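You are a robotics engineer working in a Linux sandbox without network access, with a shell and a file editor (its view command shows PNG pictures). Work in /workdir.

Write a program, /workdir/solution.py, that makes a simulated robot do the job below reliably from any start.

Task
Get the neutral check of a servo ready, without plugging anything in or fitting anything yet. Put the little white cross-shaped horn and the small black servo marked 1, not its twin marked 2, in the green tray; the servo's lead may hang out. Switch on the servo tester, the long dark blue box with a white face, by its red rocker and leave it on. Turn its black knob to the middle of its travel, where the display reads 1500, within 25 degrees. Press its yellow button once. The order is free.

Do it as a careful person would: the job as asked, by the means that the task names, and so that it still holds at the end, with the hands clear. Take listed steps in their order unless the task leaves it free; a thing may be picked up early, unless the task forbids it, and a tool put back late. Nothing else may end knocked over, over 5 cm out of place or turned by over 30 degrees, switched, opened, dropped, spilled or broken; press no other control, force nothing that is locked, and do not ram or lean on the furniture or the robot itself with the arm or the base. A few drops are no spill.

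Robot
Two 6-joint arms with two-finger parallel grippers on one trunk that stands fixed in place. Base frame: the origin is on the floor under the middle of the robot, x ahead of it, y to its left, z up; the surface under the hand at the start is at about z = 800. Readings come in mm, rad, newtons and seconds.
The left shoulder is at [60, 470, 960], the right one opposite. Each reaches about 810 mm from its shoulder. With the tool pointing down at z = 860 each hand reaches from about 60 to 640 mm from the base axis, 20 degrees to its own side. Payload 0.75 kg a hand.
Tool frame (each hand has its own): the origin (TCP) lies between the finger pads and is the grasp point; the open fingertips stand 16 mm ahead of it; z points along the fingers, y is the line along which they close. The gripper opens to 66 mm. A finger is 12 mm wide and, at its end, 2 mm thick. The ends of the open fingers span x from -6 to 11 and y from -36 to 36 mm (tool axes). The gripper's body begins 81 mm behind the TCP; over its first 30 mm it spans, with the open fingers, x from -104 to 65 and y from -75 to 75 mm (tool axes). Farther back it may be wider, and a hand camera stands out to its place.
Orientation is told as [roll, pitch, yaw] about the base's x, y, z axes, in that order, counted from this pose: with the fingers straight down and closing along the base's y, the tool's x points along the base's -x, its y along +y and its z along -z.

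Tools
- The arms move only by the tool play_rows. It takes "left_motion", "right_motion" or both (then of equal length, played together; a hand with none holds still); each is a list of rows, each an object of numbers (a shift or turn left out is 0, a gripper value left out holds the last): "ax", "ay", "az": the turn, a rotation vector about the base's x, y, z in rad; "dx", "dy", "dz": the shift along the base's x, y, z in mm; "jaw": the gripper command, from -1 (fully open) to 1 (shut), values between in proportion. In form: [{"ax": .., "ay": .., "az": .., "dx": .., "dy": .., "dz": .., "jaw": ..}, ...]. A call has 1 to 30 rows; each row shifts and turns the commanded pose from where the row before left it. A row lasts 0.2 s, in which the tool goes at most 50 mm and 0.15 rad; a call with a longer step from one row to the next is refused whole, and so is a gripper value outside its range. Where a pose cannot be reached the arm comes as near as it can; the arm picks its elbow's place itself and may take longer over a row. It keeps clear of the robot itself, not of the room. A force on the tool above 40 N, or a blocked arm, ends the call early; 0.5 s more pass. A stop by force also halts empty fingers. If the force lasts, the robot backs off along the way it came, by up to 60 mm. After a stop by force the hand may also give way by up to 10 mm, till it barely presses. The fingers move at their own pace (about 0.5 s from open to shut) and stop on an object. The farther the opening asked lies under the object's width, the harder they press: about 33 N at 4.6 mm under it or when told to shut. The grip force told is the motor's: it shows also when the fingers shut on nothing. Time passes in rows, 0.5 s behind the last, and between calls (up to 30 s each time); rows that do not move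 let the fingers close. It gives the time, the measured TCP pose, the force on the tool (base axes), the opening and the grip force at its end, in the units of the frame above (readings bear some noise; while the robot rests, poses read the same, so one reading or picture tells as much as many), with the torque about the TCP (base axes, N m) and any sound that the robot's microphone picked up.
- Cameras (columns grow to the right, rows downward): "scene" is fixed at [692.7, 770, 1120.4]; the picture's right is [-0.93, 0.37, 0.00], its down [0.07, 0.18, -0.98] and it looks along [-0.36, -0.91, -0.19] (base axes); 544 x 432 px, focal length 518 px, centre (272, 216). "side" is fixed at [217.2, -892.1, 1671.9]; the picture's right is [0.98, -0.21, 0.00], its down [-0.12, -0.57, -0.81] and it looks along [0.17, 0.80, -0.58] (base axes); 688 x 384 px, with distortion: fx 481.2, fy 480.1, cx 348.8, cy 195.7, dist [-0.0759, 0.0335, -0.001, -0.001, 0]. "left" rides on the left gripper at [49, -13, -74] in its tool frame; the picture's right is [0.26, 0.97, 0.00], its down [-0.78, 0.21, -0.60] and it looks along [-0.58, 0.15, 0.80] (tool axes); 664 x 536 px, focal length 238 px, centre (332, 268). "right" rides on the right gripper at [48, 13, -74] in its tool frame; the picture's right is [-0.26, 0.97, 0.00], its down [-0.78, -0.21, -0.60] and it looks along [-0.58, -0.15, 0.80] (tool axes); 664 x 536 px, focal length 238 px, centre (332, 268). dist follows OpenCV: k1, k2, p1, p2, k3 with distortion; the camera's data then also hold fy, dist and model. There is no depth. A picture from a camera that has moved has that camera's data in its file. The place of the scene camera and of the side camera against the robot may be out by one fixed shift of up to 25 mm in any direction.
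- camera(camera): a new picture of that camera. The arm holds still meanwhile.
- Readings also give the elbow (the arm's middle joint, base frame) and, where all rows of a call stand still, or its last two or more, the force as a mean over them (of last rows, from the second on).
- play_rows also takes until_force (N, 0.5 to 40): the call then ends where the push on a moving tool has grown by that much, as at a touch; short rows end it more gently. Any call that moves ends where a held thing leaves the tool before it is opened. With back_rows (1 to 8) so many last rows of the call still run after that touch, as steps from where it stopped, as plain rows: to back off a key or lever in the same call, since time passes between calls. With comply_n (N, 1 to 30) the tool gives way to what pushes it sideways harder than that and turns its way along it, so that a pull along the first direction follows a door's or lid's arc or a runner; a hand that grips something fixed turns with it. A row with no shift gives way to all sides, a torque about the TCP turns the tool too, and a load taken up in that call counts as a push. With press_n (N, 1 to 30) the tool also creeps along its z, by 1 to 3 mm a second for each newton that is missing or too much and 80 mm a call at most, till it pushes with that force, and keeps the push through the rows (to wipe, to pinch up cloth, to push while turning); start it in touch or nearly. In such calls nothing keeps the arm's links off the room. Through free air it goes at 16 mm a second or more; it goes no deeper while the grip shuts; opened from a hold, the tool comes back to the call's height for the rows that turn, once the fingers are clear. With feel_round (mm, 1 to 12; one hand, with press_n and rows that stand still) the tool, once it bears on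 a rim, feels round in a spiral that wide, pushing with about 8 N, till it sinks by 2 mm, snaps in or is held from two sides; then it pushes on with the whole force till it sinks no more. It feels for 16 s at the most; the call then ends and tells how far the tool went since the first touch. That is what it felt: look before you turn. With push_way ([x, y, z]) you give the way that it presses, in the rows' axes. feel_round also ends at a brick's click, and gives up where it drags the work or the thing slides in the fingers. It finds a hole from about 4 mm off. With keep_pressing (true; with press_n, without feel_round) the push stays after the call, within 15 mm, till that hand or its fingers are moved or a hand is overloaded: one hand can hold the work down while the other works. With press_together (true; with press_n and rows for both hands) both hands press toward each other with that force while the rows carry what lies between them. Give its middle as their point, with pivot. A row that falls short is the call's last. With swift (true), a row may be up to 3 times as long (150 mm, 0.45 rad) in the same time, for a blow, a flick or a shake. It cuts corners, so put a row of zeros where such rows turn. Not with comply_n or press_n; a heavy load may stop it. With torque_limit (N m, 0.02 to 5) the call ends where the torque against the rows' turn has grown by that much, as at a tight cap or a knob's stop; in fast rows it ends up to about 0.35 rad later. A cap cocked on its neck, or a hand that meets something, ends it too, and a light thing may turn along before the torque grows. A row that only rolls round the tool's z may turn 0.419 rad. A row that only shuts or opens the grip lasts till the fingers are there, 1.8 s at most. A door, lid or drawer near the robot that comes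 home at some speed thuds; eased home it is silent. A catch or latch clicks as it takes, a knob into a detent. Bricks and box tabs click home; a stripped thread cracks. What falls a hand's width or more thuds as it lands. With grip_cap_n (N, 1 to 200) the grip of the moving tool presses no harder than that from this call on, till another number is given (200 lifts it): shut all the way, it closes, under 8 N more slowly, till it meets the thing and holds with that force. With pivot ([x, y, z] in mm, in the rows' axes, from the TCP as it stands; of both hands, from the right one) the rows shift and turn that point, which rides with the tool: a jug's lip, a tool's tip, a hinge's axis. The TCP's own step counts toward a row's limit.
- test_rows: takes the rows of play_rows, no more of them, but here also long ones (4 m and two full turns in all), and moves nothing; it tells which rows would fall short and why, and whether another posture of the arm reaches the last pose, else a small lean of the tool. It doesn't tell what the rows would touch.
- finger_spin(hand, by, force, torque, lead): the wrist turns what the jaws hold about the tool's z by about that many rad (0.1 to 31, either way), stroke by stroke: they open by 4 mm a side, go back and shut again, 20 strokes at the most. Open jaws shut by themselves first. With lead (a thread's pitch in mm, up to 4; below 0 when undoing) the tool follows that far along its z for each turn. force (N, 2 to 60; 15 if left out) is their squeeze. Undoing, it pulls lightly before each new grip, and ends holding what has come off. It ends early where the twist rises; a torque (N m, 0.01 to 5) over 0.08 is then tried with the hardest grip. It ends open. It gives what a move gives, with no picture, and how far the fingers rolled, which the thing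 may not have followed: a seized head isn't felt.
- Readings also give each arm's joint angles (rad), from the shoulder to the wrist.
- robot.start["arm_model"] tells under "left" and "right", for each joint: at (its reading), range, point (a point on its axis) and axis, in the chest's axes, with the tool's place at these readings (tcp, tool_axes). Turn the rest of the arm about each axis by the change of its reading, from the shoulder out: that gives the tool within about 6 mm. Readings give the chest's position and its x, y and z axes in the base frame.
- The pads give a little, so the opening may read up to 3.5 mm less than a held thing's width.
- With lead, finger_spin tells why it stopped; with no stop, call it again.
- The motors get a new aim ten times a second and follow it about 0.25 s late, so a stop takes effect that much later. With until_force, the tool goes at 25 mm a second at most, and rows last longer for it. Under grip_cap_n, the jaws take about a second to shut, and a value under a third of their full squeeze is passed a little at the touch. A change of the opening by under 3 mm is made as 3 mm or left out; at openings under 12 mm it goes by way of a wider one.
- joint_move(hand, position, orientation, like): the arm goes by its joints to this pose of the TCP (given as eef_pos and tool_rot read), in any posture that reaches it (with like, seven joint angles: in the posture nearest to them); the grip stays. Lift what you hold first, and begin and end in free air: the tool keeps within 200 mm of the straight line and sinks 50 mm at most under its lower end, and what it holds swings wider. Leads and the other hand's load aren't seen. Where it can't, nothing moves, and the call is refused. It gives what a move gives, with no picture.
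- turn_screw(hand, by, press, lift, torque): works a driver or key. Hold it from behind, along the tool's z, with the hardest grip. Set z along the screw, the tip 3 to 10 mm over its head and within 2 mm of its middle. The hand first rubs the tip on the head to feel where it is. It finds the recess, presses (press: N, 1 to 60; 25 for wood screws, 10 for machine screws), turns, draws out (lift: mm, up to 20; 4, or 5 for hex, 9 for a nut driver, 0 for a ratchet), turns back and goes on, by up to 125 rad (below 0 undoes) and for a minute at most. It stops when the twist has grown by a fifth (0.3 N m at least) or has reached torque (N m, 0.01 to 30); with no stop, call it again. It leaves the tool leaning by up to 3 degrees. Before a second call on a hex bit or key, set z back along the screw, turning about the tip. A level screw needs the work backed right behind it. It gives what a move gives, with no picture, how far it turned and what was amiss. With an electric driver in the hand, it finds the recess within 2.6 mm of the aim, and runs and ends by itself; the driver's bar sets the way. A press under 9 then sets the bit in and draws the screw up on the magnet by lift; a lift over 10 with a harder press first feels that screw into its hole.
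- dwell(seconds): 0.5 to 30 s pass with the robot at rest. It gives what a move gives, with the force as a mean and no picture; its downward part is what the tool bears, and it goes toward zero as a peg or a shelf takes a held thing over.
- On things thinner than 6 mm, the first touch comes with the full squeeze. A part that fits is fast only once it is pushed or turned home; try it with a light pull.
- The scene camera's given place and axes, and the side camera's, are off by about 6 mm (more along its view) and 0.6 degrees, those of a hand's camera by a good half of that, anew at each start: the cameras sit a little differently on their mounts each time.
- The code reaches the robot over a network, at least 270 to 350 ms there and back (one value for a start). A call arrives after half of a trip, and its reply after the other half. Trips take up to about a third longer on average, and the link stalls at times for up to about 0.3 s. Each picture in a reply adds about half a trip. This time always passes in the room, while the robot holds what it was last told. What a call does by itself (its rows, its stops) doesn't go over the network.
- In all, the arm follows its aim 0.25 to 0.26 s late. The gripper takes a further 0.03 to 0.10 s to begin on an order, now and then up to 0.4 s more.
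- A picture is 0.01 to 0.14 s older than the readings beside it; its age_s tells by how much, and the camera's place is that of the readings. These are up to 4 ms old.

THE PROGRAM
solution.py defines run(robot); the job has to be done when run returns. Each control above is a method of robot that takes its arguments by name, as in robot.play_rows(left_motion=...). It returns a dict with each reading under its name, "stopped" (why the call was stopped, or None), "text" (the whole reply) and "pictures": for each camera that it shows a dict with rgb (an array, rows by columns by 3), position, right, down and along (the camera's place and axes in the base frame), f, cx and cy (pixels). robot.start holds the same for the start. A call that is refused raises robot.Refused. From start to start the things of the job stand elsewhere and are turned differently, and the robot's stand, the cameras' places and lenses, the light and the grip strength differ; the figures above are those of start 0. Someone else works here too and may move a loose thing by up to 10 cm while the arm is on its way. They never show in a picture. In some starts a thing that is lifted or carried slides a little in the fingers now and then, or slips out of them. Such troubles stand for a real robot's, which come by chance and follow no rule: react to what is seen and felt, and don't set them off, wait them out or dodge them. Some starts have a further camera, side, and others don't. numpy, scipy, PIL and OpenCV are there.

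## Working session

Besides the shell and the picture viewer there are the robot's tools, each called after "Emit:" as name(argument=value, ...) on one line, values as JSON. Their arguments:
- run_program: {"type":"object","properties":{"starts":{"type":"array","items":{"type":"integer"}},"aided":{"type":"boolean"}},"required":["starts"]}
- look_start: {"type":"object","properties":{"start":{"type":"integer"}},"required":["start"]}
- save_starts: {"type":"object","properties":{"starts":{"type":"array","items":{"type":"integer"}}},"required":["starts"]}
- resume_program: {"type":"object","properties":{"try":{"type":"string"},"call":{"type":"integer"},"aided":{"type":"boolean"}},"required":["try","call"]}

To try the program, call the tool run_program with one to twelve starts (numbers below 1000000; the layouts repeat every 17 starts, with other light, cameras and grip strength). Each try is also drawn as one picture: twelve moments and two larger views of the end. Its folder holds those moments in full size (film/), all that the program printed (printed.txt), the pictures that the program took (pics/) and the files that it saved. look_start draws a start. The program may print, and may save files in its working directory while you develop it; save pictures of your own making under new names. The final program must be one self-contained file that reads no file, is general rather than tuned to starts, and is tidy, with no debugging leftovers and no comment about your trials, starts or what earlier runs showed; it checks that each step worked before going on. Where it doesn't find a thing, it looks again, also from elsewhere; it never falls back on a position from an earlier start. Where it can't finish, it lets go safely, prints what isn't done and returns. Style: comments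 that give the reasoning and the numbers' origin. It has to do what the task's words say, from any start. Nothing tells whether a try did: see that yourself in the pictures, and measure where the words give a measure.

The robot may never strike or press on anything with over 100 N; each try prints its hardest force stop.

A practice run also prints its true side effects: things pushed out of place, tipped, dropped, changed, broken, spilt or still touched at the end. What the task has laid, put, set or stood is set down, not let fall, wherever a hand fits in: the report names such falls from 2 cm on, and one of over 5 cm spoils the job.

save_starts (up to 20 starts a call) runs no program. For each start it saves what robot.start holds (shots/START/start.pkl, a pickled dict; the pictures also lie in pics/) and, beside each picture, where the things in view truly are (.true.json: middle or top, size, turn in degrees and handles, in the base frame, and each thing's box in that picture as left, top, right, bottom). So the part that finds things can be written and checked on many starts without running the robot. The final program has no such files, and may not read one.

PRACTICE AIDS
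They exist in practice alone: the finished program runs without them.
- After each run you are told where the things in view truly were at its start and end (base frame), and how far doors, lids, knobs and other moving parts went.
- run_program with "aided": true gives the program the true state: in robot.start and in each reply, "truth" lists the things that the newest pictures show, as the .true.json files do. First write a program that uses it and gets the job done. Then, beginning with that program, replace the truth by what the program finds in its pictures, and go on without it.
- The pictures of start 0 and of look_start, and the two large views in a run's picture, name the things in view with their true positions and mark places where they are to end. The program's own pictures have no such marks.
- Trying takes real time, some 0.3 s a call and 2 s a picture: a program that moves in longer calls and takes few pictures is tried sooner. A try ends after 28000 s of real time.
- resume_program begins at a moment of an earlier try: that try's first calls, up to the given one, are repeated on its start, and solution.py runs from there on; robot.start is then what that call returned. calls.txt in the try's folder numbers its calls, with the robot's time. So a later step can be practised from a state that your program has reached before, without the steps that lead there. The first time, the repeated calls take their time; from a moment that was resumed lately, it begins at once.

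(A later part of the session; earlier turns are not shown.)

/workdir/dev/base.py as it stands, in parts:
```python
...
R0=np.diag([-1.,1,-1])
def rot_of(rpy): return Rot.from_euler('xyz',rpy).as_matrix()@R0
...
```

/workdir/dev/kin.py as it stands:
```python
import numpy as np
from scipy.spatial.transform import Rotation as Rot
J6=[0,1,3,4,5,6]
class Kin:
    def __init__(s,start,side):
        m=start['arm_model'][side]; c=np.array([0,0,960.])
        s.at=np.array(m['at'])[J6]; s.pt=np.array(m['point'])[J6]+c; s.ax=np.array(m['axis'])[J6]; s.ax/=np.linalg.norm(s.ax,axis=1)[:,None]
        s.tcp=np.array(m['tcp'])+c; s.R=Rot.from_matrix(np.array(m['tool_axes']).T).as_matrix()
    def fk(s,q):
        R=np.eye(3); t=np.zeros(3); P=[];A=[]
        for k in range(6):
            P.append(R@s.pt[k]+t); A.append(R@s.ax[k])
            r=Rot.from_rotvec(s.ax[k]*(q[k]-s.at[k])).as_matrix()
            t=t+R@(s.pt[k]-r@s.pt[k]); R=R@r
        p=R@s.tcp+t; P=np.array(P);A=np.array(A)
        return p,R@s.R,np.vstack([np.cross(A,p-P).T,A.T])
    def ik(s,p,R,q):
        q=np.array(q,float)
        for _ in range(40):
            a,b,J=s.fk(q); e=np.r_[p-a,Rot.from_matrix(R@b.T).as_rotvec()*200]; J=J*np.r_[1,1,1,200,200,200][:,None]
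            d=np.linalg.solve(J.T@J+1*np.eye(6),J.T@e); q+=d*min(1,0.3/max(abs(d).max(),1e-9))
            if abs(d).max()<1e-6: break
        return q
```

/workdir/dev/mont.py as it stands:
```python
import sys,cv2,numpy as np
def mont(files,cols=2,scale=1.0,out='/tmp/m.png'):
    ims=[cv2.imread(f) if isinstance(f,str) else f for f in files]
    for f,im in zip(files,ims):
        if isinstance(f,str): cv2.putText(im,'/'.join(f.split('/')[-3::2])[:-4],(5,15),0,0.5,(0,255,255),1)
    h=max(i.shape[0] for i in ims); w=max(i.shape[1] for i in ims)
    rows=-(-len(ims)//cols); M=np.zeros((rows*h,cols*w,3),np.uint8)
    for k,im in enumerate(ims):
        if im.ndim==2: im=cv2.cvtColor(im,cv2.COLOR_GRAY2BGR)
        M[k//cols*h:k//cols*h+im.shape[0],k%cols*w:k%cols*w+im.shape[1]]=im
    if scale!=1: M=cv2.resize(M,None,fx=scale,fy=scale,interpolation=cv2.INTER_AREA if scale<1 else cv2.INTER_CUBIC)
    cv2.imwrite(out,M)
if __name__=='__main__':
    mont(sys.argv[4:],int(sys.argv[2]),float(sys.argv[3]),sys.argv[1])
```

```bash
cd /workdir; ls runs; cat > dev/t2.py <<'E'
import pickle,sys; sys.path.insert(0,'dev')
from kin import *; from base import rot_of
np.set_printoptions(suppress=True,linewidth=200)
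st=pickle.load(open('shots/0/start.pkl','rb'))
LOG=pickle.load(open(sys.argv[1]+'/log.pkl','rb'))
prev={}
for tag,side,cp,cR,rep in LOG:
    if tag=='pic' or tag[0]!='j': continue
    K=Kin(st,side); q=np.array(rep[side+'_joint angles'])[J6]
    p,R,J=K.fk(q); qc=K.ik(cp,cR,q)
    print(tag,'mv',((q-prev.get(side,q))*1000).round().astype(int),'q-qc',((q-qc)*1000).round().astype(int)); prev[side]=q
E
python3 dev/t2.py runs/003_start0
```

```text
002_start0
003_start0
003_start1
003_start2
j0 mv [0 0 0 0 0 0] q-qc [  0  12 -24 -13  55  12]
j0 mv [31  0  0 -5 -4  2] q-qc [  1  12 -24 -18  51  14]
j0 mv [27  1  0  9  0 -5] q-qc [ -2  13 -24  -9  51   9]
j0 mv [-20   0  -5  -2   7   0] q-qc [  8  13 -29 -11  58   9]
j0 mv [-31   0  -2  -4  -5   1] q-qc [  7  13 -31 -15  53  10]
j0 mv [-33   0   0   9   0  -7] q-qc [  4  13 -31  -6  53   3]
j0 mv [-28   2   0  -5   0   6] q-qc [  6  15 -31 -11  53   9]
j0 mv [23  0  0 -2  2  0] q-qc [ -1  15 -31 -13  55   9]
j1 mv [ 0 23  0  0  0  0] q-qc [ -1   8 -31 -13  55   9]
j1 mv [ 1 35  0  0  0  3] q-qc [  0  13 -31 -13  55  12]
j1 mv [ 0 24  0  0 -2  0] q-qc [  0   7 -31 -13  53  12]
j1 mv [0 2 0 0 2 0] q-qc [  0  39 -31 -13  55  12]
j1 mv [  2 -16   2  -3  -4   2] q-qc [  2  53 -29 -16  51  14]
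j1 mv [  0 -28  -3   0   9   0] q-qc [  2  55 -32 -16  60  14]
j1 mv [  0 -28   0   0  -2   0] q-qc [  2  57 -32 -16  58  14]
j1 mv [ 0 -1  0  3 -2  0] q-qc [  2  26 -32 -13  56  14]
j2 mv [ 0  0 26  2 -1 -7] q-qc [  2  26 -36 -11  55   7]
j2 mv [ 0 -2 28  0 -2  0] q-qc [  2  24 -38 -11  53   7]
j2 mv [ 0  0 24  0  2  0] q-qc [  2  24 -44 -11  55   7]
j2 mv [  0   0 -10   2   3   0] q-qc [  2  24 -24  -9  58   7]
j2 mv [  0   2 -32  -2   0   0] q-qc [  2  26 -26 -11  58   7]
j2 mv [  0   0 -28   2   2   0] q-qc [  2  26 -24  -9  60   7]
j2 mv [  0   0 -22   1  -7   0] q-qc [  2  26 -16  -8  53   7]
j2 mv [ 0  0  8 -1 -2  0] q-qc [  2  26 -38  -9  51   7]
j3 mv [ 0  0  2 38  4  2] q-qc [  2  26 -36 -16  55   9]
j3 mv [ 0  0  0 42  1  3] q-qc [  2  26 -36 -19  56  12]
j3 mv [ 0  0  5 45 -5  2] q-qc [  2  26 -31 -19  51  14]
j3 mv [  0   0   0 -33   5   0] q-qc [  2  26 -31  -7  56  14]
j3 mv [  0   0   0 -47  -1   0] q-qc [  2  26 -31  -9  55  14]
j3 mv [  0   0   0 -44  -2   0] q-qc [  2  26 -31  -8  53  14]
j3 mv [  0   0   0 -43  -2  -7] q-qc [  2  26 -31  -6  51   7]
j3 mv [ 0  0  0 36  0  2] q-qc [  2  26 -31 -15  51   9]
j4 mv [ 0  0  0  2 44  0] q-qc [  2  26 -31 -13  50   9]
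j4 mv [ 0  0  0  0 43  0] q-qc [  2  26 -31 -13  48   9]
j4 mv [ 0  0  0  2 40  0] q-qc [  2  26 -31 -11  43   9]
j4 mv [  0   0   0   2 -24   0] q-qc [  2  26 -31  -9  64   9]
j4 mv [  0   0   0  -2 -47   0] q-qc [  2  26 -31 -11  62   9]
j4 mv [  0   0   0   2 -47   0] q-qc [  2  26 -31  -9  60   9]
j4 mv [  0   0   0   0 -49   0] q-qc [  2  26 -31  -9  56   9]
j4 mv [ 0  0  0 -2 35  0] q-qc [  2  26 -31 -11  46   9]
j5 mv [ 0  0  0  2  3 35] q-qc [  2  26 -31  -9  49  -1]
j5 mv [ 0  0  0  0  0 50] q-qc [  2  26 -31  -9  49   4]
j5 mv [ 0  0  0  1  2 40] q-qc [  2  26 -31  -8  51  -1]
j5 mv [  0   0   0   0   4 -35] q-qc [  2  26 -31  -8  55   9]
j5 mv [  0   0   0  -1   1 -38] q-qc [  2  26 -31  -9  56  16]
j5 mv [  0   0   0  -4  -1 -45] q-qc [  2  26 -31 -13  55  16]
j5 mv [  0   0   0  -2  -2 -40] q-qc [  2  26 -31 -15  53  21]
j5 mv [ 0  0 -1  4  5 29] q-qc [  2  26 -32 -11  58   5]
```

```bash
cd /workdir; cat > dev/t3.py <<'E'
import cv2,sys; sys.path.insert(0,'dev')
from mont import mont
ims=[]
for i in range(0,8):
  for c in('left','right'):
    im=cv2.imread(f'shots/{i}/pics/000_{c}.png')[180:280,220:440]
    ims.append(cv2.resize(im,None,fx=1.6,fy=1.6,interpolation=cv2.INTER_CUBIC))
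mont(ims,4,1,'/tmp/a.png')
P='runs/002_start0/pics/'
ims=[cv2.resize(((cv2.imread(P+f)[y:y+70,x:x+70]/255.)**0.6*255).astype('u1'),None,fx=5,fy=5,interpolation=cv2.INTER_CUBIC) for f,x,y in [('002_left.png',205,185),('002_left.png',380,225),('004_left.png',255,195),('004_left.png',345,215),('007_left.png',300,205),('020_left.png',205,185),('020_left.png',380,225),('030_right.png',385,195)]]
mont(ims,4,1,'/tmp/b.png')
E
python3 dev/t3.py
```

```text
(no output)
```

View /tmp/a.png

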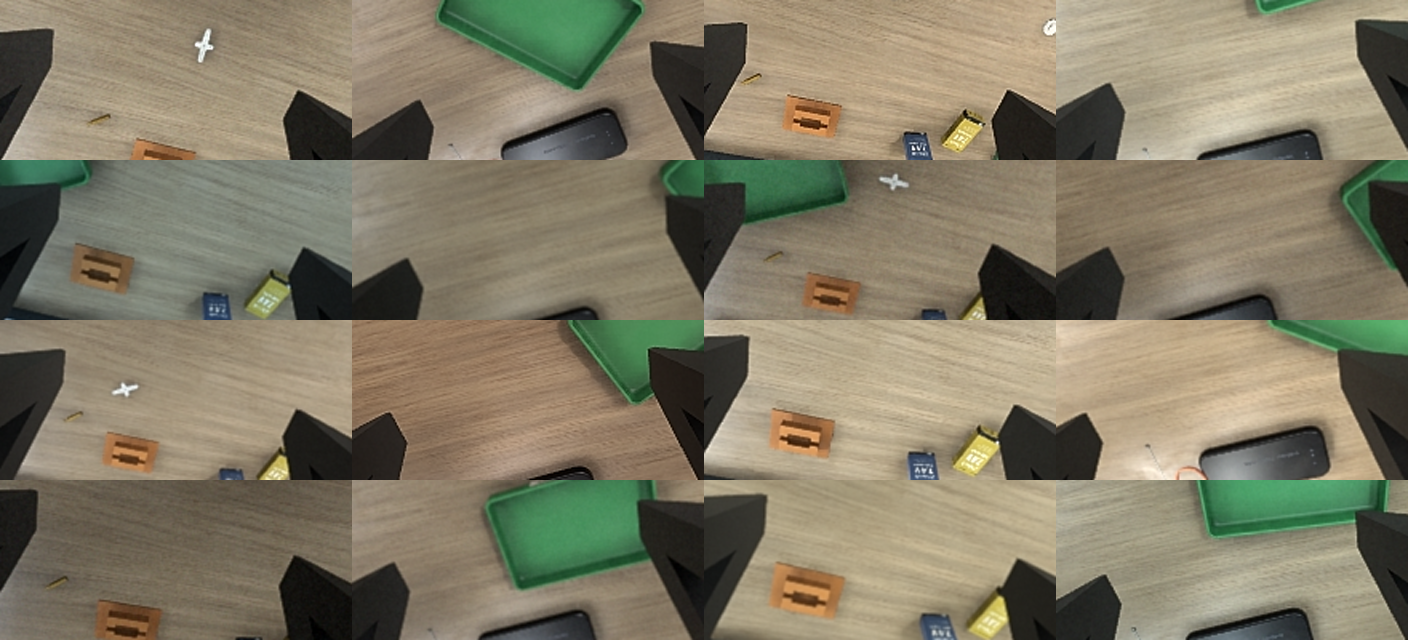

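View /tmp/b.png

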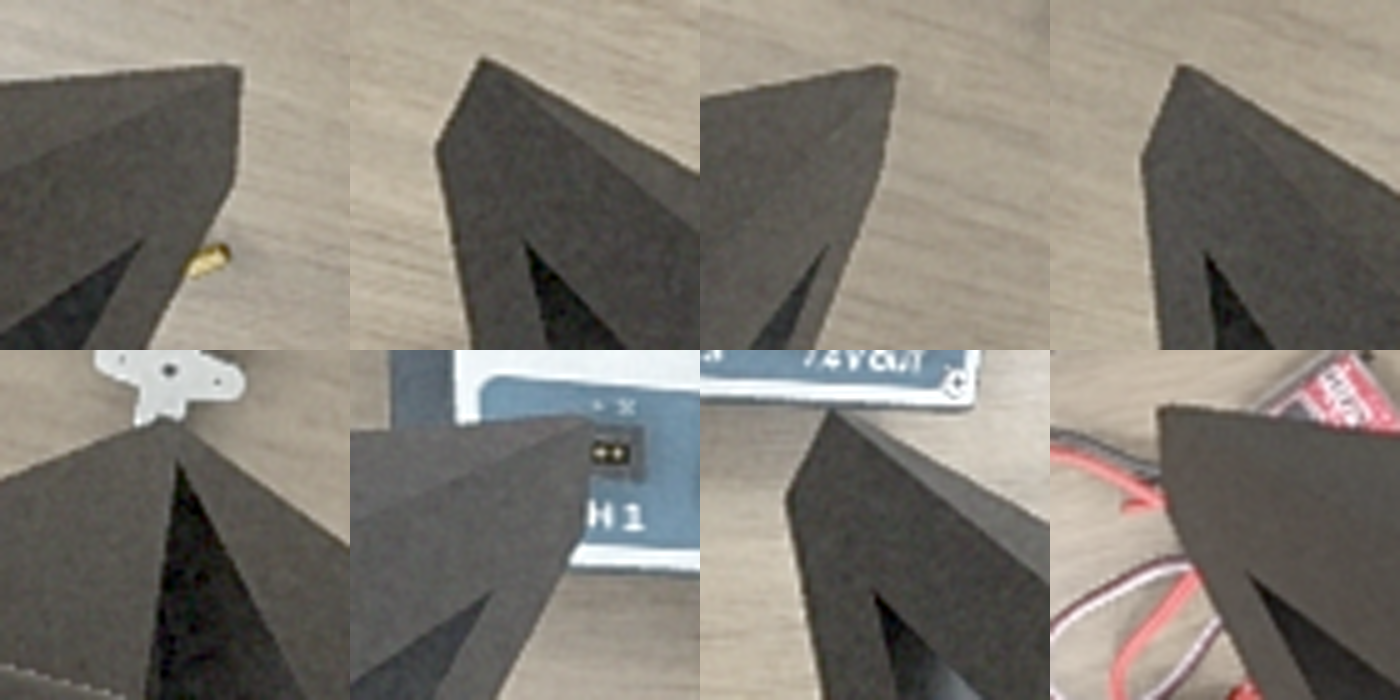

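```bash
cd /workdir; cat > dev/t4.py <<'E'
import pickle,sys,cv2; sys.path.insert(0,'dev')
import numpy as np
from base import rot_of
from scipy.optimize import least_squares
from scipy.ndimage import map_coordinates, gaussian_filter
from scipy.spatial.transform import Rotation as Rot
np.set_printoptions(suppress=True,linewidth=200,precision=2)
def intool(rep,side):
    p=rep['pictures'][side]; R=rot_of(rep[side+'_tool_rot'])
    return (np.array(p['position'])-rep[side+'_eef_pos'])@R, np.array([p['right'],p['down'],p['along']])@R
A={'left':[],'right':[]}
for i in range(17):
    s=pickle.load(open(f'shots/{i}/start.pkl','rb'))
    for side in A: A[side].append(np.r_[intool(s,side)[0],intool(s,side)[1].ravel()])
for side in A: print(side,np.mean(A[side],0).round(4).tolist(),np.std(A[side],0).max())
C=np.mean(A['left'],0)[:3]; R=np.mean(A['left'],0)[3:].reshape(3,3)
def back(u,v,y):
    d=np.array([(u-332)/238.2,(v-268)/238.2,1])@R
    return C+d*(y-C[1])/d[1]
def tri(a,b,sep):
    da=np.array([(a[0]-332)/238.2,(a[1]-268)/238.2,1])@R; db=np.array([(b[0]-332)/238.2,(b[1]-268)/238.2,1])@R
    t,res,_,_=np.linalg.lstsq(np.c_[-da,db],[0,sep,0],rcond=None)
    return C+(da*t[0]+db*t[1])/2,res
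print(tri((253.6,198.4),(406.8,236.4),65.9),tri((252.2,221),(397.4,254.2),65.9))
E
python3 dev/t4.py; python3 - <<'E'
import cv2,numpy as np
im=cv2.imread('/workdir/runs/003_start0/pics/'+sorted(f for f in __import__('os').listdir('/workdir/runs/003_start0/pics') if f.endswith('left.png'))[1])
im=((im/255.)**0.6*255).astype('u1'); im=cv2.resize(im[150:],None,fx=2,fy=2,interpolation=cv2.INTER_CUBIC)
for x in range(0,664,50): cv2.line(im,(2*x,0),(2*x,8),(0,255,255)); cv2.putText(im,str(x),(2*x,20),0,.4,(0,255,255))
for y in range(200,536,50): cv2.line(im,(0,2*(y-150)),(8,2*(y-150)),(0,255,255)); cv2.putText(im,str(y),(10,2*(y-150)),0,.4,(0,255,255))
cv2.imwrite('/tmp/a.png',im)
E
```

```text
left [48.5055, -12.9097, -72.9604, 0.2559, 0.9667, 0.0003, -0.7757, 0.2056, -0.5967, -0.5769, 0.1525, 0.8025] 0.5869264179813662
right [48.8417, 13.0712, -74.0657, -0.2563, 0.9666, 0.0001, -0.7756, -0.2056, -0.5968, -0.5768, -0.153, 0.8024] 1.0935902153439658
(array([ 7.57, -1.2 , 18.9 ]), array([0.02])) (array([-2.4 , -1.17, 19.15]), array([0.04]))
```

View /tmp/a.png

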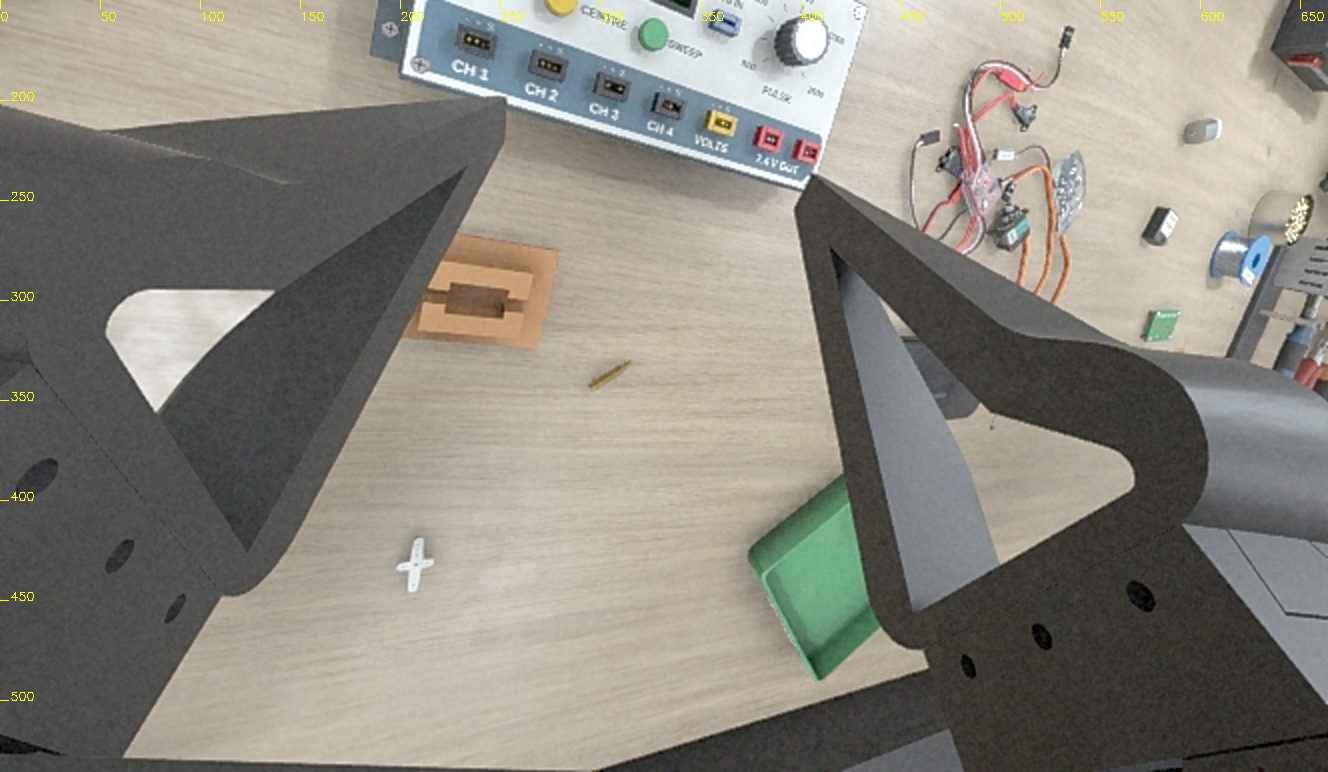

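```bash
cd /workdir; cat > dev/t5.py <<'E'
import pickle,sys,cv2; sys.path.insert(0,'dev')
import numpy as np
from base import rot_of
from scipy.optimize import least_squares
from scipy.ndimage import map_coordinates, gaussian_filter
from scipy.spatial.transform import Rotation as Rot
from mont import mont
np.set_printoptions(suppress=True,linewidth=200,precision=2)
def intool(rep,side):
    p=rep['pictures'][side]; R=rot_of(rep[side+'_tool_rot'])
    return (np.array(p['position'])-rep[side+'_eef_pos'])@R, np.array([p['right'],p['down'],p['along']])@R
D=[]
for i in range(17):
    s=pickle.load(open(f'shots/{i}/start.pkl','rb'))
    for side in ('left','right'):
        C,R=intool(s,side); g=np.log(gaussian_filter(s['pictures'][side]['rgb'].astype('f4').mean(2),0.7)+15)
        D.append(dict(C=C,R=R,g=g,gap=s[side+'_finger_gap'],rgb=s['pictures'][side]['rgb'],side=side,i=i))
m=np.array([7.5,-2.5,16,1.5, 20,10, -15.])
def model(m,gap):
    xa,xb,z,t,x1,t1,x3=m; P=[];T=[];S=[]
    for s in(-1,1):
        f=lambda x,t,z:np.array([x,s*(gap/2+t),z])
        for a,b,lo,hi,n in [(f(x1,t1,-20),f(xa,t,z),0.2,0.95,14),(f(xa,0,z),f(xb,0,z),.15,.85,8),(f(xb,0,z),f(x3,0,-20),.05,1.2,18)]:
            for u in np.linspace(lo,hi,n): P.append(a+(b-a)*u); T.append((b-a)/np.linalg.norm(b-a)); S.append(s)
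    return np.array(P),np.array(T),np.array(S)
def proj(P,d,x):
    q=(P-d['C']-x[:3])@(Rot.from_rotvec(x[3:]).as_matrix()@d['R']).T
    return q[:,:2]/q[:,2:]*238.2+[332,268]
def meas(d,x,m,rng):
    P,T,S=model(m,d['gap']); u=proj(P,d,x); t=proj(P+T*.1,d,x)-u; t/=np.linalg.norm(t,axis=1)[:,None]
    n=np.c_[t[:,1],-t[:,0]]*-S[:,None]
    o=np.arange(-rng,rng+.01,.25); pts=u[:,None]+n[:,None]*o[None,:,None]-.5
    pr=map_coordinates(d['g'],[pts[...,1],pts[...,0]],order=1); pr=np.exp(pr) if rng<4 else pr
    gr=np.zeros_like(pr); gr[:,3:-3]=pr[:,6:]-pr[:,:-6]
    k=gr.argmax(1); return u+n*o[k][:,None],n
X=np.zeros((len(D),6))
for it,rng in enumerate([25,20,12,8,5,3,3,3]):
    M=[meas(d,x,m,rng) for d,x in zip(D,X)]
    def res(v):
        mm=v[:7]; X=v[7:].reshape(-1,6); out=[]
        for d,x,(u,n) in zip(D,X,M):
            out.append(((proj(model(mm,d['gap'])[0],d,x)-u)*n).sum(1)); out.append(x/[3,3,3,.005,.005,.005]*0.3)
        return np.concatenate(out)
    from scipy.sparse import lil_matrix
    sp=lil_matrix((86*len(D),7+6*len(D)))
    for k in range(len(D)): sp[86*k:86*k+86,:7]=1; sp[86*k:86*k+86,7+6*k:13+6*k]=1
    r=least_squares(res,np.r_[m,X.ravel()],jac_sparsity=sp,loss='cauchy',f_scale=max(.4,rng/6),x_scale='jac',max_nfev=15)
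    m=r.x[:7]; X=r.x[7:].reshape(-1,6); print(rng,m,np.median(abs(r.fun)))
for d,x in zip(D,X): print(d['i'],d['side'],d['C'],x[:3],np.degrees(x[3:]))
ims=[]
for d,x in list(zip(D,X))[:6]:
    im=cv2.resize(d['rgb'][170:400,120:520,::-1],None,fx=1.6,fy=1.6)
    for u in proj(model(m,d['gap'])[0],d,x): cv2.circle(im,tuple(((u-[120,170])*1.6).astype(int)),1,(0,0,255),-1)
    ims.append(im)
mont(ims,2,1,'/tmp/a.png')
E
time python3 dev/t5.py
```

```text
25 [ 7.89  0.16 17.46  3.88 19.06  6.66 -6.92] 0.9440012165282262
20 [ 8.21 -0.79 17.07  2.59 19.47  7.14 -7.29] 0.5000333986669072
12 [ 8.44 -0.84 17.01  1.9  19.64  6.24 -7.27] 0.4221462779257073
8 [ 8.6  -0.86 17.    1.14 19.68  6.01 -7.38] 0.3429993563918893
5 [ 8.72 -0.86 16.98  0.59 19.74  5.82 -7.53] 0.29417934781270394
3 [ 8.86 -1.11 17.17  0.01 19.74  5.81 -7.99] 0.25058051086442373
3 [ 8.94 -1.13 17.18 -0.37 19.74  5.74 -7.97] 0.25124650806185544
3 [ 9.02 -1.13 17.18 -0.76 19.76  5.65 -7.96] 0.24478392900368562
0 left [ 48.51 -13.1  -72.81] [ 0.76  1.43 -2.63] [-0.27 -0.35  0.64]
0 right [ 49.69  13.76 -73.7 ] [ 2.99 -0.65 -6.23] [-0.98  0.54 -0.73]
1 left [ 48.67 -12.64 -73.17] [-1.25  2.02  3.17] [ 0.43 -0.17  0.81]
1 right [ 47.27  12.83 -74.08] [ 0.42 -0.74 -2.13] [-0.04 -0.08 -0.77]
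2 left [ 48.63 -13.48 -72.61] [ 0.46  0.84 -3.7 ] [ 0.1  -0.01  1.23]
2 right [ 50.09  12.87 -73.94] [-1.22 -1.39  4.32] [ 0.    0.18 -0.33]
3 left [ 48.87 -13.09 -73.15] [ 0.18  2.88 -2.19] [ 0.19 -0.88  0.3 ]
3 right [ 49.27  14.11 -74.13] [-2.12 -2.4   4.35] [ 0.87  0.39 -0.63]
4 left [ 48.47 -13.18 -73.45] [ 2.2   0.13 -7.2 ] [-0.49 -0.04  0.83]
4 right [ 49.64  12.91 -74.11] [-2.3   0.07  4.25] [ 0.4  -1.08 -0.67]
5 left [ 48.48 -13.19 -73.01] [-2.54  2.34  4.55] [0.99 0.07 0.91]
5 right [ 49.79  14.08 -74.05] [-1.82  1.06  2.59] [ 0.45 -1.52 -1.02]
6 left [ 48.41 -12.44 -72.98] [-1.64  2.88  0.14] [ 1.24 -0.8   0.3 ]
6 right [ 48.05  11.18 -74.59] [-0.47  1.72 -2.13] [ 0.02 -1.65 -0.82]
7 left [ 48.33 -12.64 -72.98] [-1.99 -0.11 -1.39] [0.44 0.59 0.58]
7 right [ 49.57  11.46 -73.77] [-0.57  0.59  1.21] [ 0.01 -0.69 -1.06]
8 left [ 48.39 -12.89 -73.31] [-5.53  1.8   2.38] [-0.91 -0.23  0.9 ]
8 right [ 49.32  11.76 -74.03] [ 2.97  0.34 -6.07] [-1.31 -0.09 -0.67]
9 left [ 47.11 -12.3  -70.77] [ 5.07 -0.81 -9.41] [-2.8   0.31  0.74]
9 right [ 47.67  13.06 -74.  ] [-0.12 -1.54  2.56] [-0.11  0.16 -0.51]
10 left [ 48.63 -13.38 -73.06] [0.05 1.37 3.48] [-0.2  -0.01  0.88]
10 right [ 49.24  13.76 -74.  ] [ 0.06 -1.25 -0.03] [-0.13  0.15 -0.96]
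11 left [ 48.94 -12.51 -73.36] [-0.37 -0.49 -1.47] [0.11 1.17 0.94]
11 right [ 47.39  13.91 -74.04] [ 0.34 -3.29 -2.25] [ 0.33  0.99 -0.54]
12 left [ 48.39 -12.53 -73.33] [0.12 0.05 0.1 ] [-0.02  0.33  1.25]
12 right [ 47.69  12.51 -74.12] [-2.86  0.32  2.03] [ 0.78 -1.17 -1.08]
13 left [ 48.81 -13.33 -73.33] [ 2.34 -0.46 -4.73] [-1.17  0.25  1.08]
13 right [ 49.09  14.41 -74.14] [ 1.1   0.7  -1.48] [-0.41 -0.51 -0.6 ]
14 left [ 48.18 -12.88 -72.96] [-1.71  0.39  2.93] [0.71 0.52 0.61]
14 right [ 49.22  11.14 -74.01] [-0.87 -1.36 -0.5 ] [ 0.42  0.17 -0.84]
15 left [ 48.73 -12.94 -73.04] [-6.23  2.82  9.8 ] [ 1.88 -0.3   0.86]
15 right [ 49.24  14.11 -74.23] [-3.6  -1.94  8.31] [ 1.15 -0.29 -0.44]
16 left [ 49.05 -12.94 -73.02] [-2.56  2.33  8.69] [ 1.1  -0.48  1.38]
16 right [ 48.09  14.36 -74.17] [-1.25 -3.64  3.9 ] [ 0.9   0.83 -0.79]
real	0m26.882s
user	0m26.790s
sys	0m0.093s
```

View /tmp/a.png

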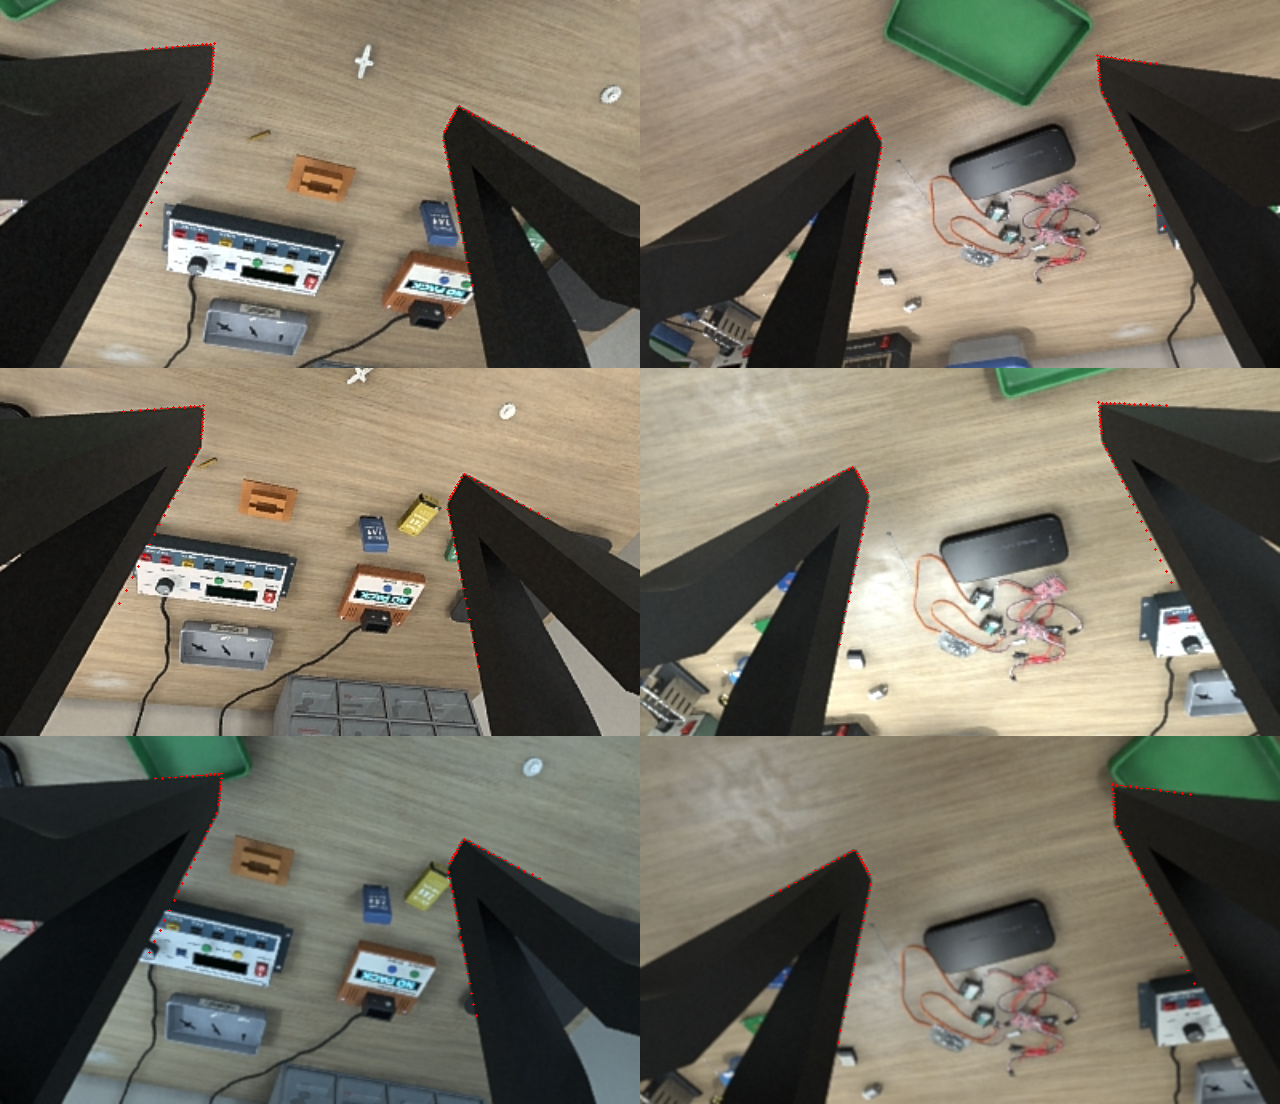

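```bash
cd /workdir; cat > dev/t6.py <<'E'
import pickle,sys,cv2; sys.path.insert(0,'dev')
import numpy as np
from base import rot_of
from scipy.spatial.transform import Rotation as Rot
np.set_printoptions(suppress=True,linewidth=200,precision=2)
def intool(rep,side):
    p=rep['pictures'][side]; R=rot_of(rep[side+'_tool_rot'])
    return (np.array(p['position'])-rep[side+'_eef_pos'])@R, np.array([p['right'],p['down'],p['along']])@R
for run,sl in (('002_start0',slice(None)),('003_start1',slice(-9,None))):
  LOG=pickle.load(open(f'runs/{run}/log.pkl','rb')); R0={}
  for tag,side,cp,cR,rep in [l for l in LOG if l[0]=='pic' and l[1] in l[4]['pictures']][sl]:
    C,R=intool(rep,side); R0.setdefault(side,R)
    print(side,C,Rot.from_matrix(R@R0[side].T).as_rotvec(degrees=True),rep[side+'_joint angles'])
E
python3 dev/t6.py
```

```text
left [ 48.04 -12.81 -72.04] [ 0. -0.  0.] [0.67, 0.223, 0.0, 1.62, 0.003, 1.283, 0.665]
left [ 48.72 -13.16 -71.44] [ 0.04 -0.01  0.03] [0.668, 0.305, 0.0, 1.745, 0.003, 1.073, 0.665]
left [ 48.69 -13.16 -72.73] [ 0.06 -0.02 -0.08] [0.668, 0.37, 0.0, 1.782, 0.003, 0.979, 0.665]
left [ 47.59 -13.62 -73.17] [0.12 0.07 0.01] [0.522, 0.766, 0.0, 0.721, 0.005, 1.656, 0.522]
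left [ 47.64 -13.47 -72.56] [0.49 0.12 0.1 ] [0.508, 0.843, 0.0, 0.717, -0.072, 1.436, 0.508]
left [ 48.89 -12.8  -72.74] [ 0.1   0.12 -0.03] [0.454, 0.67, 0.0, 1.051, 0.017, 0.941, -0.012]
left [ 48.33 -12.98 -73.23] [ 0.13 -0.01 -0.08] [0.45, 0.668, 0.0, 1.023, 0.023, 0.981, -1.412]
left [ 48.4  -12.49 -72.84] [ 0.08  0.04 -0.27] [0.457, 0.668, 0.0, 1.011, -0.019, 0.988, -2.859]
left [ 47.49 -12.83 -72.73] [-0.2  -0.23 -0.16] [0.466, 0.667, 0.0, 1.176, -0.042, 0.55, -2.836]
right [ 49.57  13.67 -73.63] [ 0.  0. -0.] [0.623, 0.744, 0.0, 0.838, 0.005, 1.559, 0.625]
right [ 48.78  13.97 -73.75] [ 0.06 -0.01 -0.02] [0.522, 0.747, 0.0, 0.97, 0.021, 1.166, -0.007]
right [ 48.46  14.11 -73.34] [ 0.3  -0.02 -0.05] [0.501, 0.785, 0.0, 1.061, 0.04, 0.819, -0.049]
right [ 49.75  12.71 -74.14] [ 0.09  0.05 -0.19] [0.504, 0.742, 0.0, 1.124, 0.007, 0.754, 1.37]
right [ 48.09  11.51 -74.33] [ 0.05  0.02 -0.1 ] [0.511, 0.74, 0.0, 1.101, -0.019, 0.798, 2.873]
left [ 48.   -13.29 -73.43] [-0.  0. -0.] [0.466, 0.593, 0.0, 1.192, -0.01, 0.824, -2.616]
left [ 47.74 -14.18 -71.53] [0.26 0.24 0.29] [0.471, 0.593, 0.0, 1.168, -0.003, 1.016, -2.098]
left [ 48.45 -13.86 -73.26] [-0.04 -0.11  0.17] [0.468, 0.597, 0.0, 1.173, 0.014, 1.018, -1.588]
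left [ 48.85 -13.2  -73.09] [ 0.02 -0.09  0.09] [0.468, 0.597, 0.0, 1.183, 0.019, 1.002, -1.065]
left [ 49.23 -13.   -73.08] [ 0.04 -0.11  0.05] [0.466, 0.599, 0.0, 1.201, 0.019, 0.984, -0.541]
left [ 49.17 -12.98 -73.16] [ 0.09 -0.17  0.05] [0.466, 0.599, 0.0, 1.21, 0.019, 0.972, -0.019]
left [ 48.98 -12.61 -73.22] [ 0.11 -0.11  0.11] [0.466, 0.597, 0.0, 1.213, 0.007, 0.969, 0.513]
left [ 48.94 -12.42 -73.68] [ 0.1  -0.15  0.08] [0.471, 0.597, 0.0, 1.222, -0.003, 0.956, 1.049]
left [ 48.75 -12.41 -73.44] [ 0.17 -0.04  0.09] [0.473, 0.597, 0.0, 1.222, -0.014, 0.962, 1.58]
```

```bash
cd /workdir; python3 - <<'E'
import re
s=open('dev/t5.py').read()
s=s.replace("C,R=intool(s,side); g=","C,R=intool(s,side); sg=1 if side=='right' else -1; C=np.array([48.7,13*sg,-73.7]); R=Rot.from_matrix(np.array([[-.256*sg,.9667,0],[-.7757,-.2056*sg,-.5967],[-.5769,-.1528*sg,.8025]])).as_matrix(); g=")
s=s.replace("m=np.array([7.5,-2.5,16,1.5, 20,10, -15.])","""LOG=[l[4] for l in pickle.load(open('runs/002_start0/log.pkl','rb')) if l[0]=='pic']
D[0]['k']=0
for k,d in enumerate(D): d['k']=k
for rep in LOG[:2]:
    rgb=rep['pictures']['left']['rgb']; D.append(dict(D[0],rgb=rgb,g=np.log(gaussian_filter(rgb.astype('f4').mean(2),0.7)+15),gap=rep['left_finger_gap']))
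KK=[d['k'] for d in D]
m=np.array([8,-2,17,1.5, 20,7, -12.,2,0])""")
s=s.replace("xa,xb,z,t,x1,t1,x3=m","xa,xb,z,t,x1,t1,x3,t3,t0=m").replace("(f(xa,0,z),f(xb,0,z),.15,.85,8),(f(xb,0,z),f(x3,0,-20)","(f(xa,t0,z),f(xb,t0,z),.15,.85,8),(f(xb,t0,z),f(x3,t3,-20)")
s=s.replace("mm=v[:7]; X=v[7:].reshape(-1,6)","mm=v[:9]; X=v[9:].reshape(-1,6)[KK]").replace("7+6*len(D)","9+6*len(D)").replace("sp[86*k:86*k+86,:7]=1; sp[86*k:86*k+86,7+6*k:13+6*k]=1","sp[86*k:86*k+86,:9]=1; sp[86*k:86*k+86,9+6*KK[k]:15+6*KK[k]]=1").replace("m=r.x[:7]; X=r.x[7:].reshape(-1,6)","m=r.x[:9]; X=r.x[9:].reshape(-1,6)[KK]")
s=s.replace("for d,x in zip(D,X): print(d['i'],d['side'],d['C'],x[:3],np.degrees(x[3:]))","print(X[:,:3].T,np.degrees(X[:,3:]).T.std(1),X.mean(0),X.std(0))").replace("list(zip(D,X))[:6]","list(zip(D,X))[-4:]").replace("max_nfev=15","max_nfev=25")
open('dev/t5.py','w').write(s)
E
time python3 dev/t5.py
```

```text
25 [  8.41  -0.95  17.     2.78  19.64   7.69 -11.29   2.38   0.13] 0.34534463560868656
20 [  8.72  -0.66  16.78   2.38  19.33   8.48 -11.31   2.44   0.08] 0.22506136542308008
12 [  8.78  -0.67  16.76   2.32  19.26   8.8  -11.37   2.5    0.07] 0.22655693766651164
8 [  8.83  -0.65  16.73   2.27  19.18   9.06 -11.44   2.54   0.07] 0.22724097094968482
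5 [  8.87  -0.61  16.72   2.22  19.12   9.3  -11.49   2.57   0.06] 0.2261170882888041
3 [  8.95  -0.69  16.64   2.22  19.1    9.45 -11.67   2.51  -0.07] 0.18480617500716284
3 [  8.99  -0.68  16.64   2.13  19.04   9.68 -11.72   2.54  -0.07] 0.22385406747700848
3 [  9.04  -0.67  16.64   2.08  18.98   9.88 -11.77   2.57  -0.07] 0.22436316879491447
[[ 1.26  4.88 -0.79 -0.21  0.7   0.33  0.76 -1.5   2.74 -1.13 -2.48 -0.62 -1.63 -1.29 -1.89  0.62 -3.69  5.16  5.83 -0.35  0.59  0.98  0.38 -0.12  0.48 -3.62  3.25  2.18 -1.85 -0.14 -6.35 -3.16
  -3.21 -1.7   1.26  1.26]
 [ 0.96 -0.02  1.9  -0.3   0.18 -1.38  3.3  -1.67 -0.24  0.91  1.61  2.65  3.56  1.97 -0.52  0.46  1.45  0.53 -1.29 -1.07  0.59 -0.47 -1.   -2.81 -0.03  0.68 -1.32  2.21 -0.11 -2.73  3.44 -1.13
   3.61 -2.76  0.96  0.96]
 [-2.07 -6.67  3.43 -2.57 -2.99  3.4  -2.28  3.36 -7.4   3.38  4.91  1.49  0.37 -3.51 -0.93  0.6   3.54 -6.29 -5.79  2.14  3.83 -0.83 -1.52 -2.76  0.12  1.32 -4.86 -2.62  3.35 -1.28  9.83  7.13
  12.19  2.78 -2.07 -2.07]] [0.59 0.44 0.43] [-0.09  0.36  0.24  0.   -0.    0.  ] [2.51 1.73 4.35 0.01 0.01 0.01]
real	0m52.164s
user	0m52.119s
sys	0m0.104s
```

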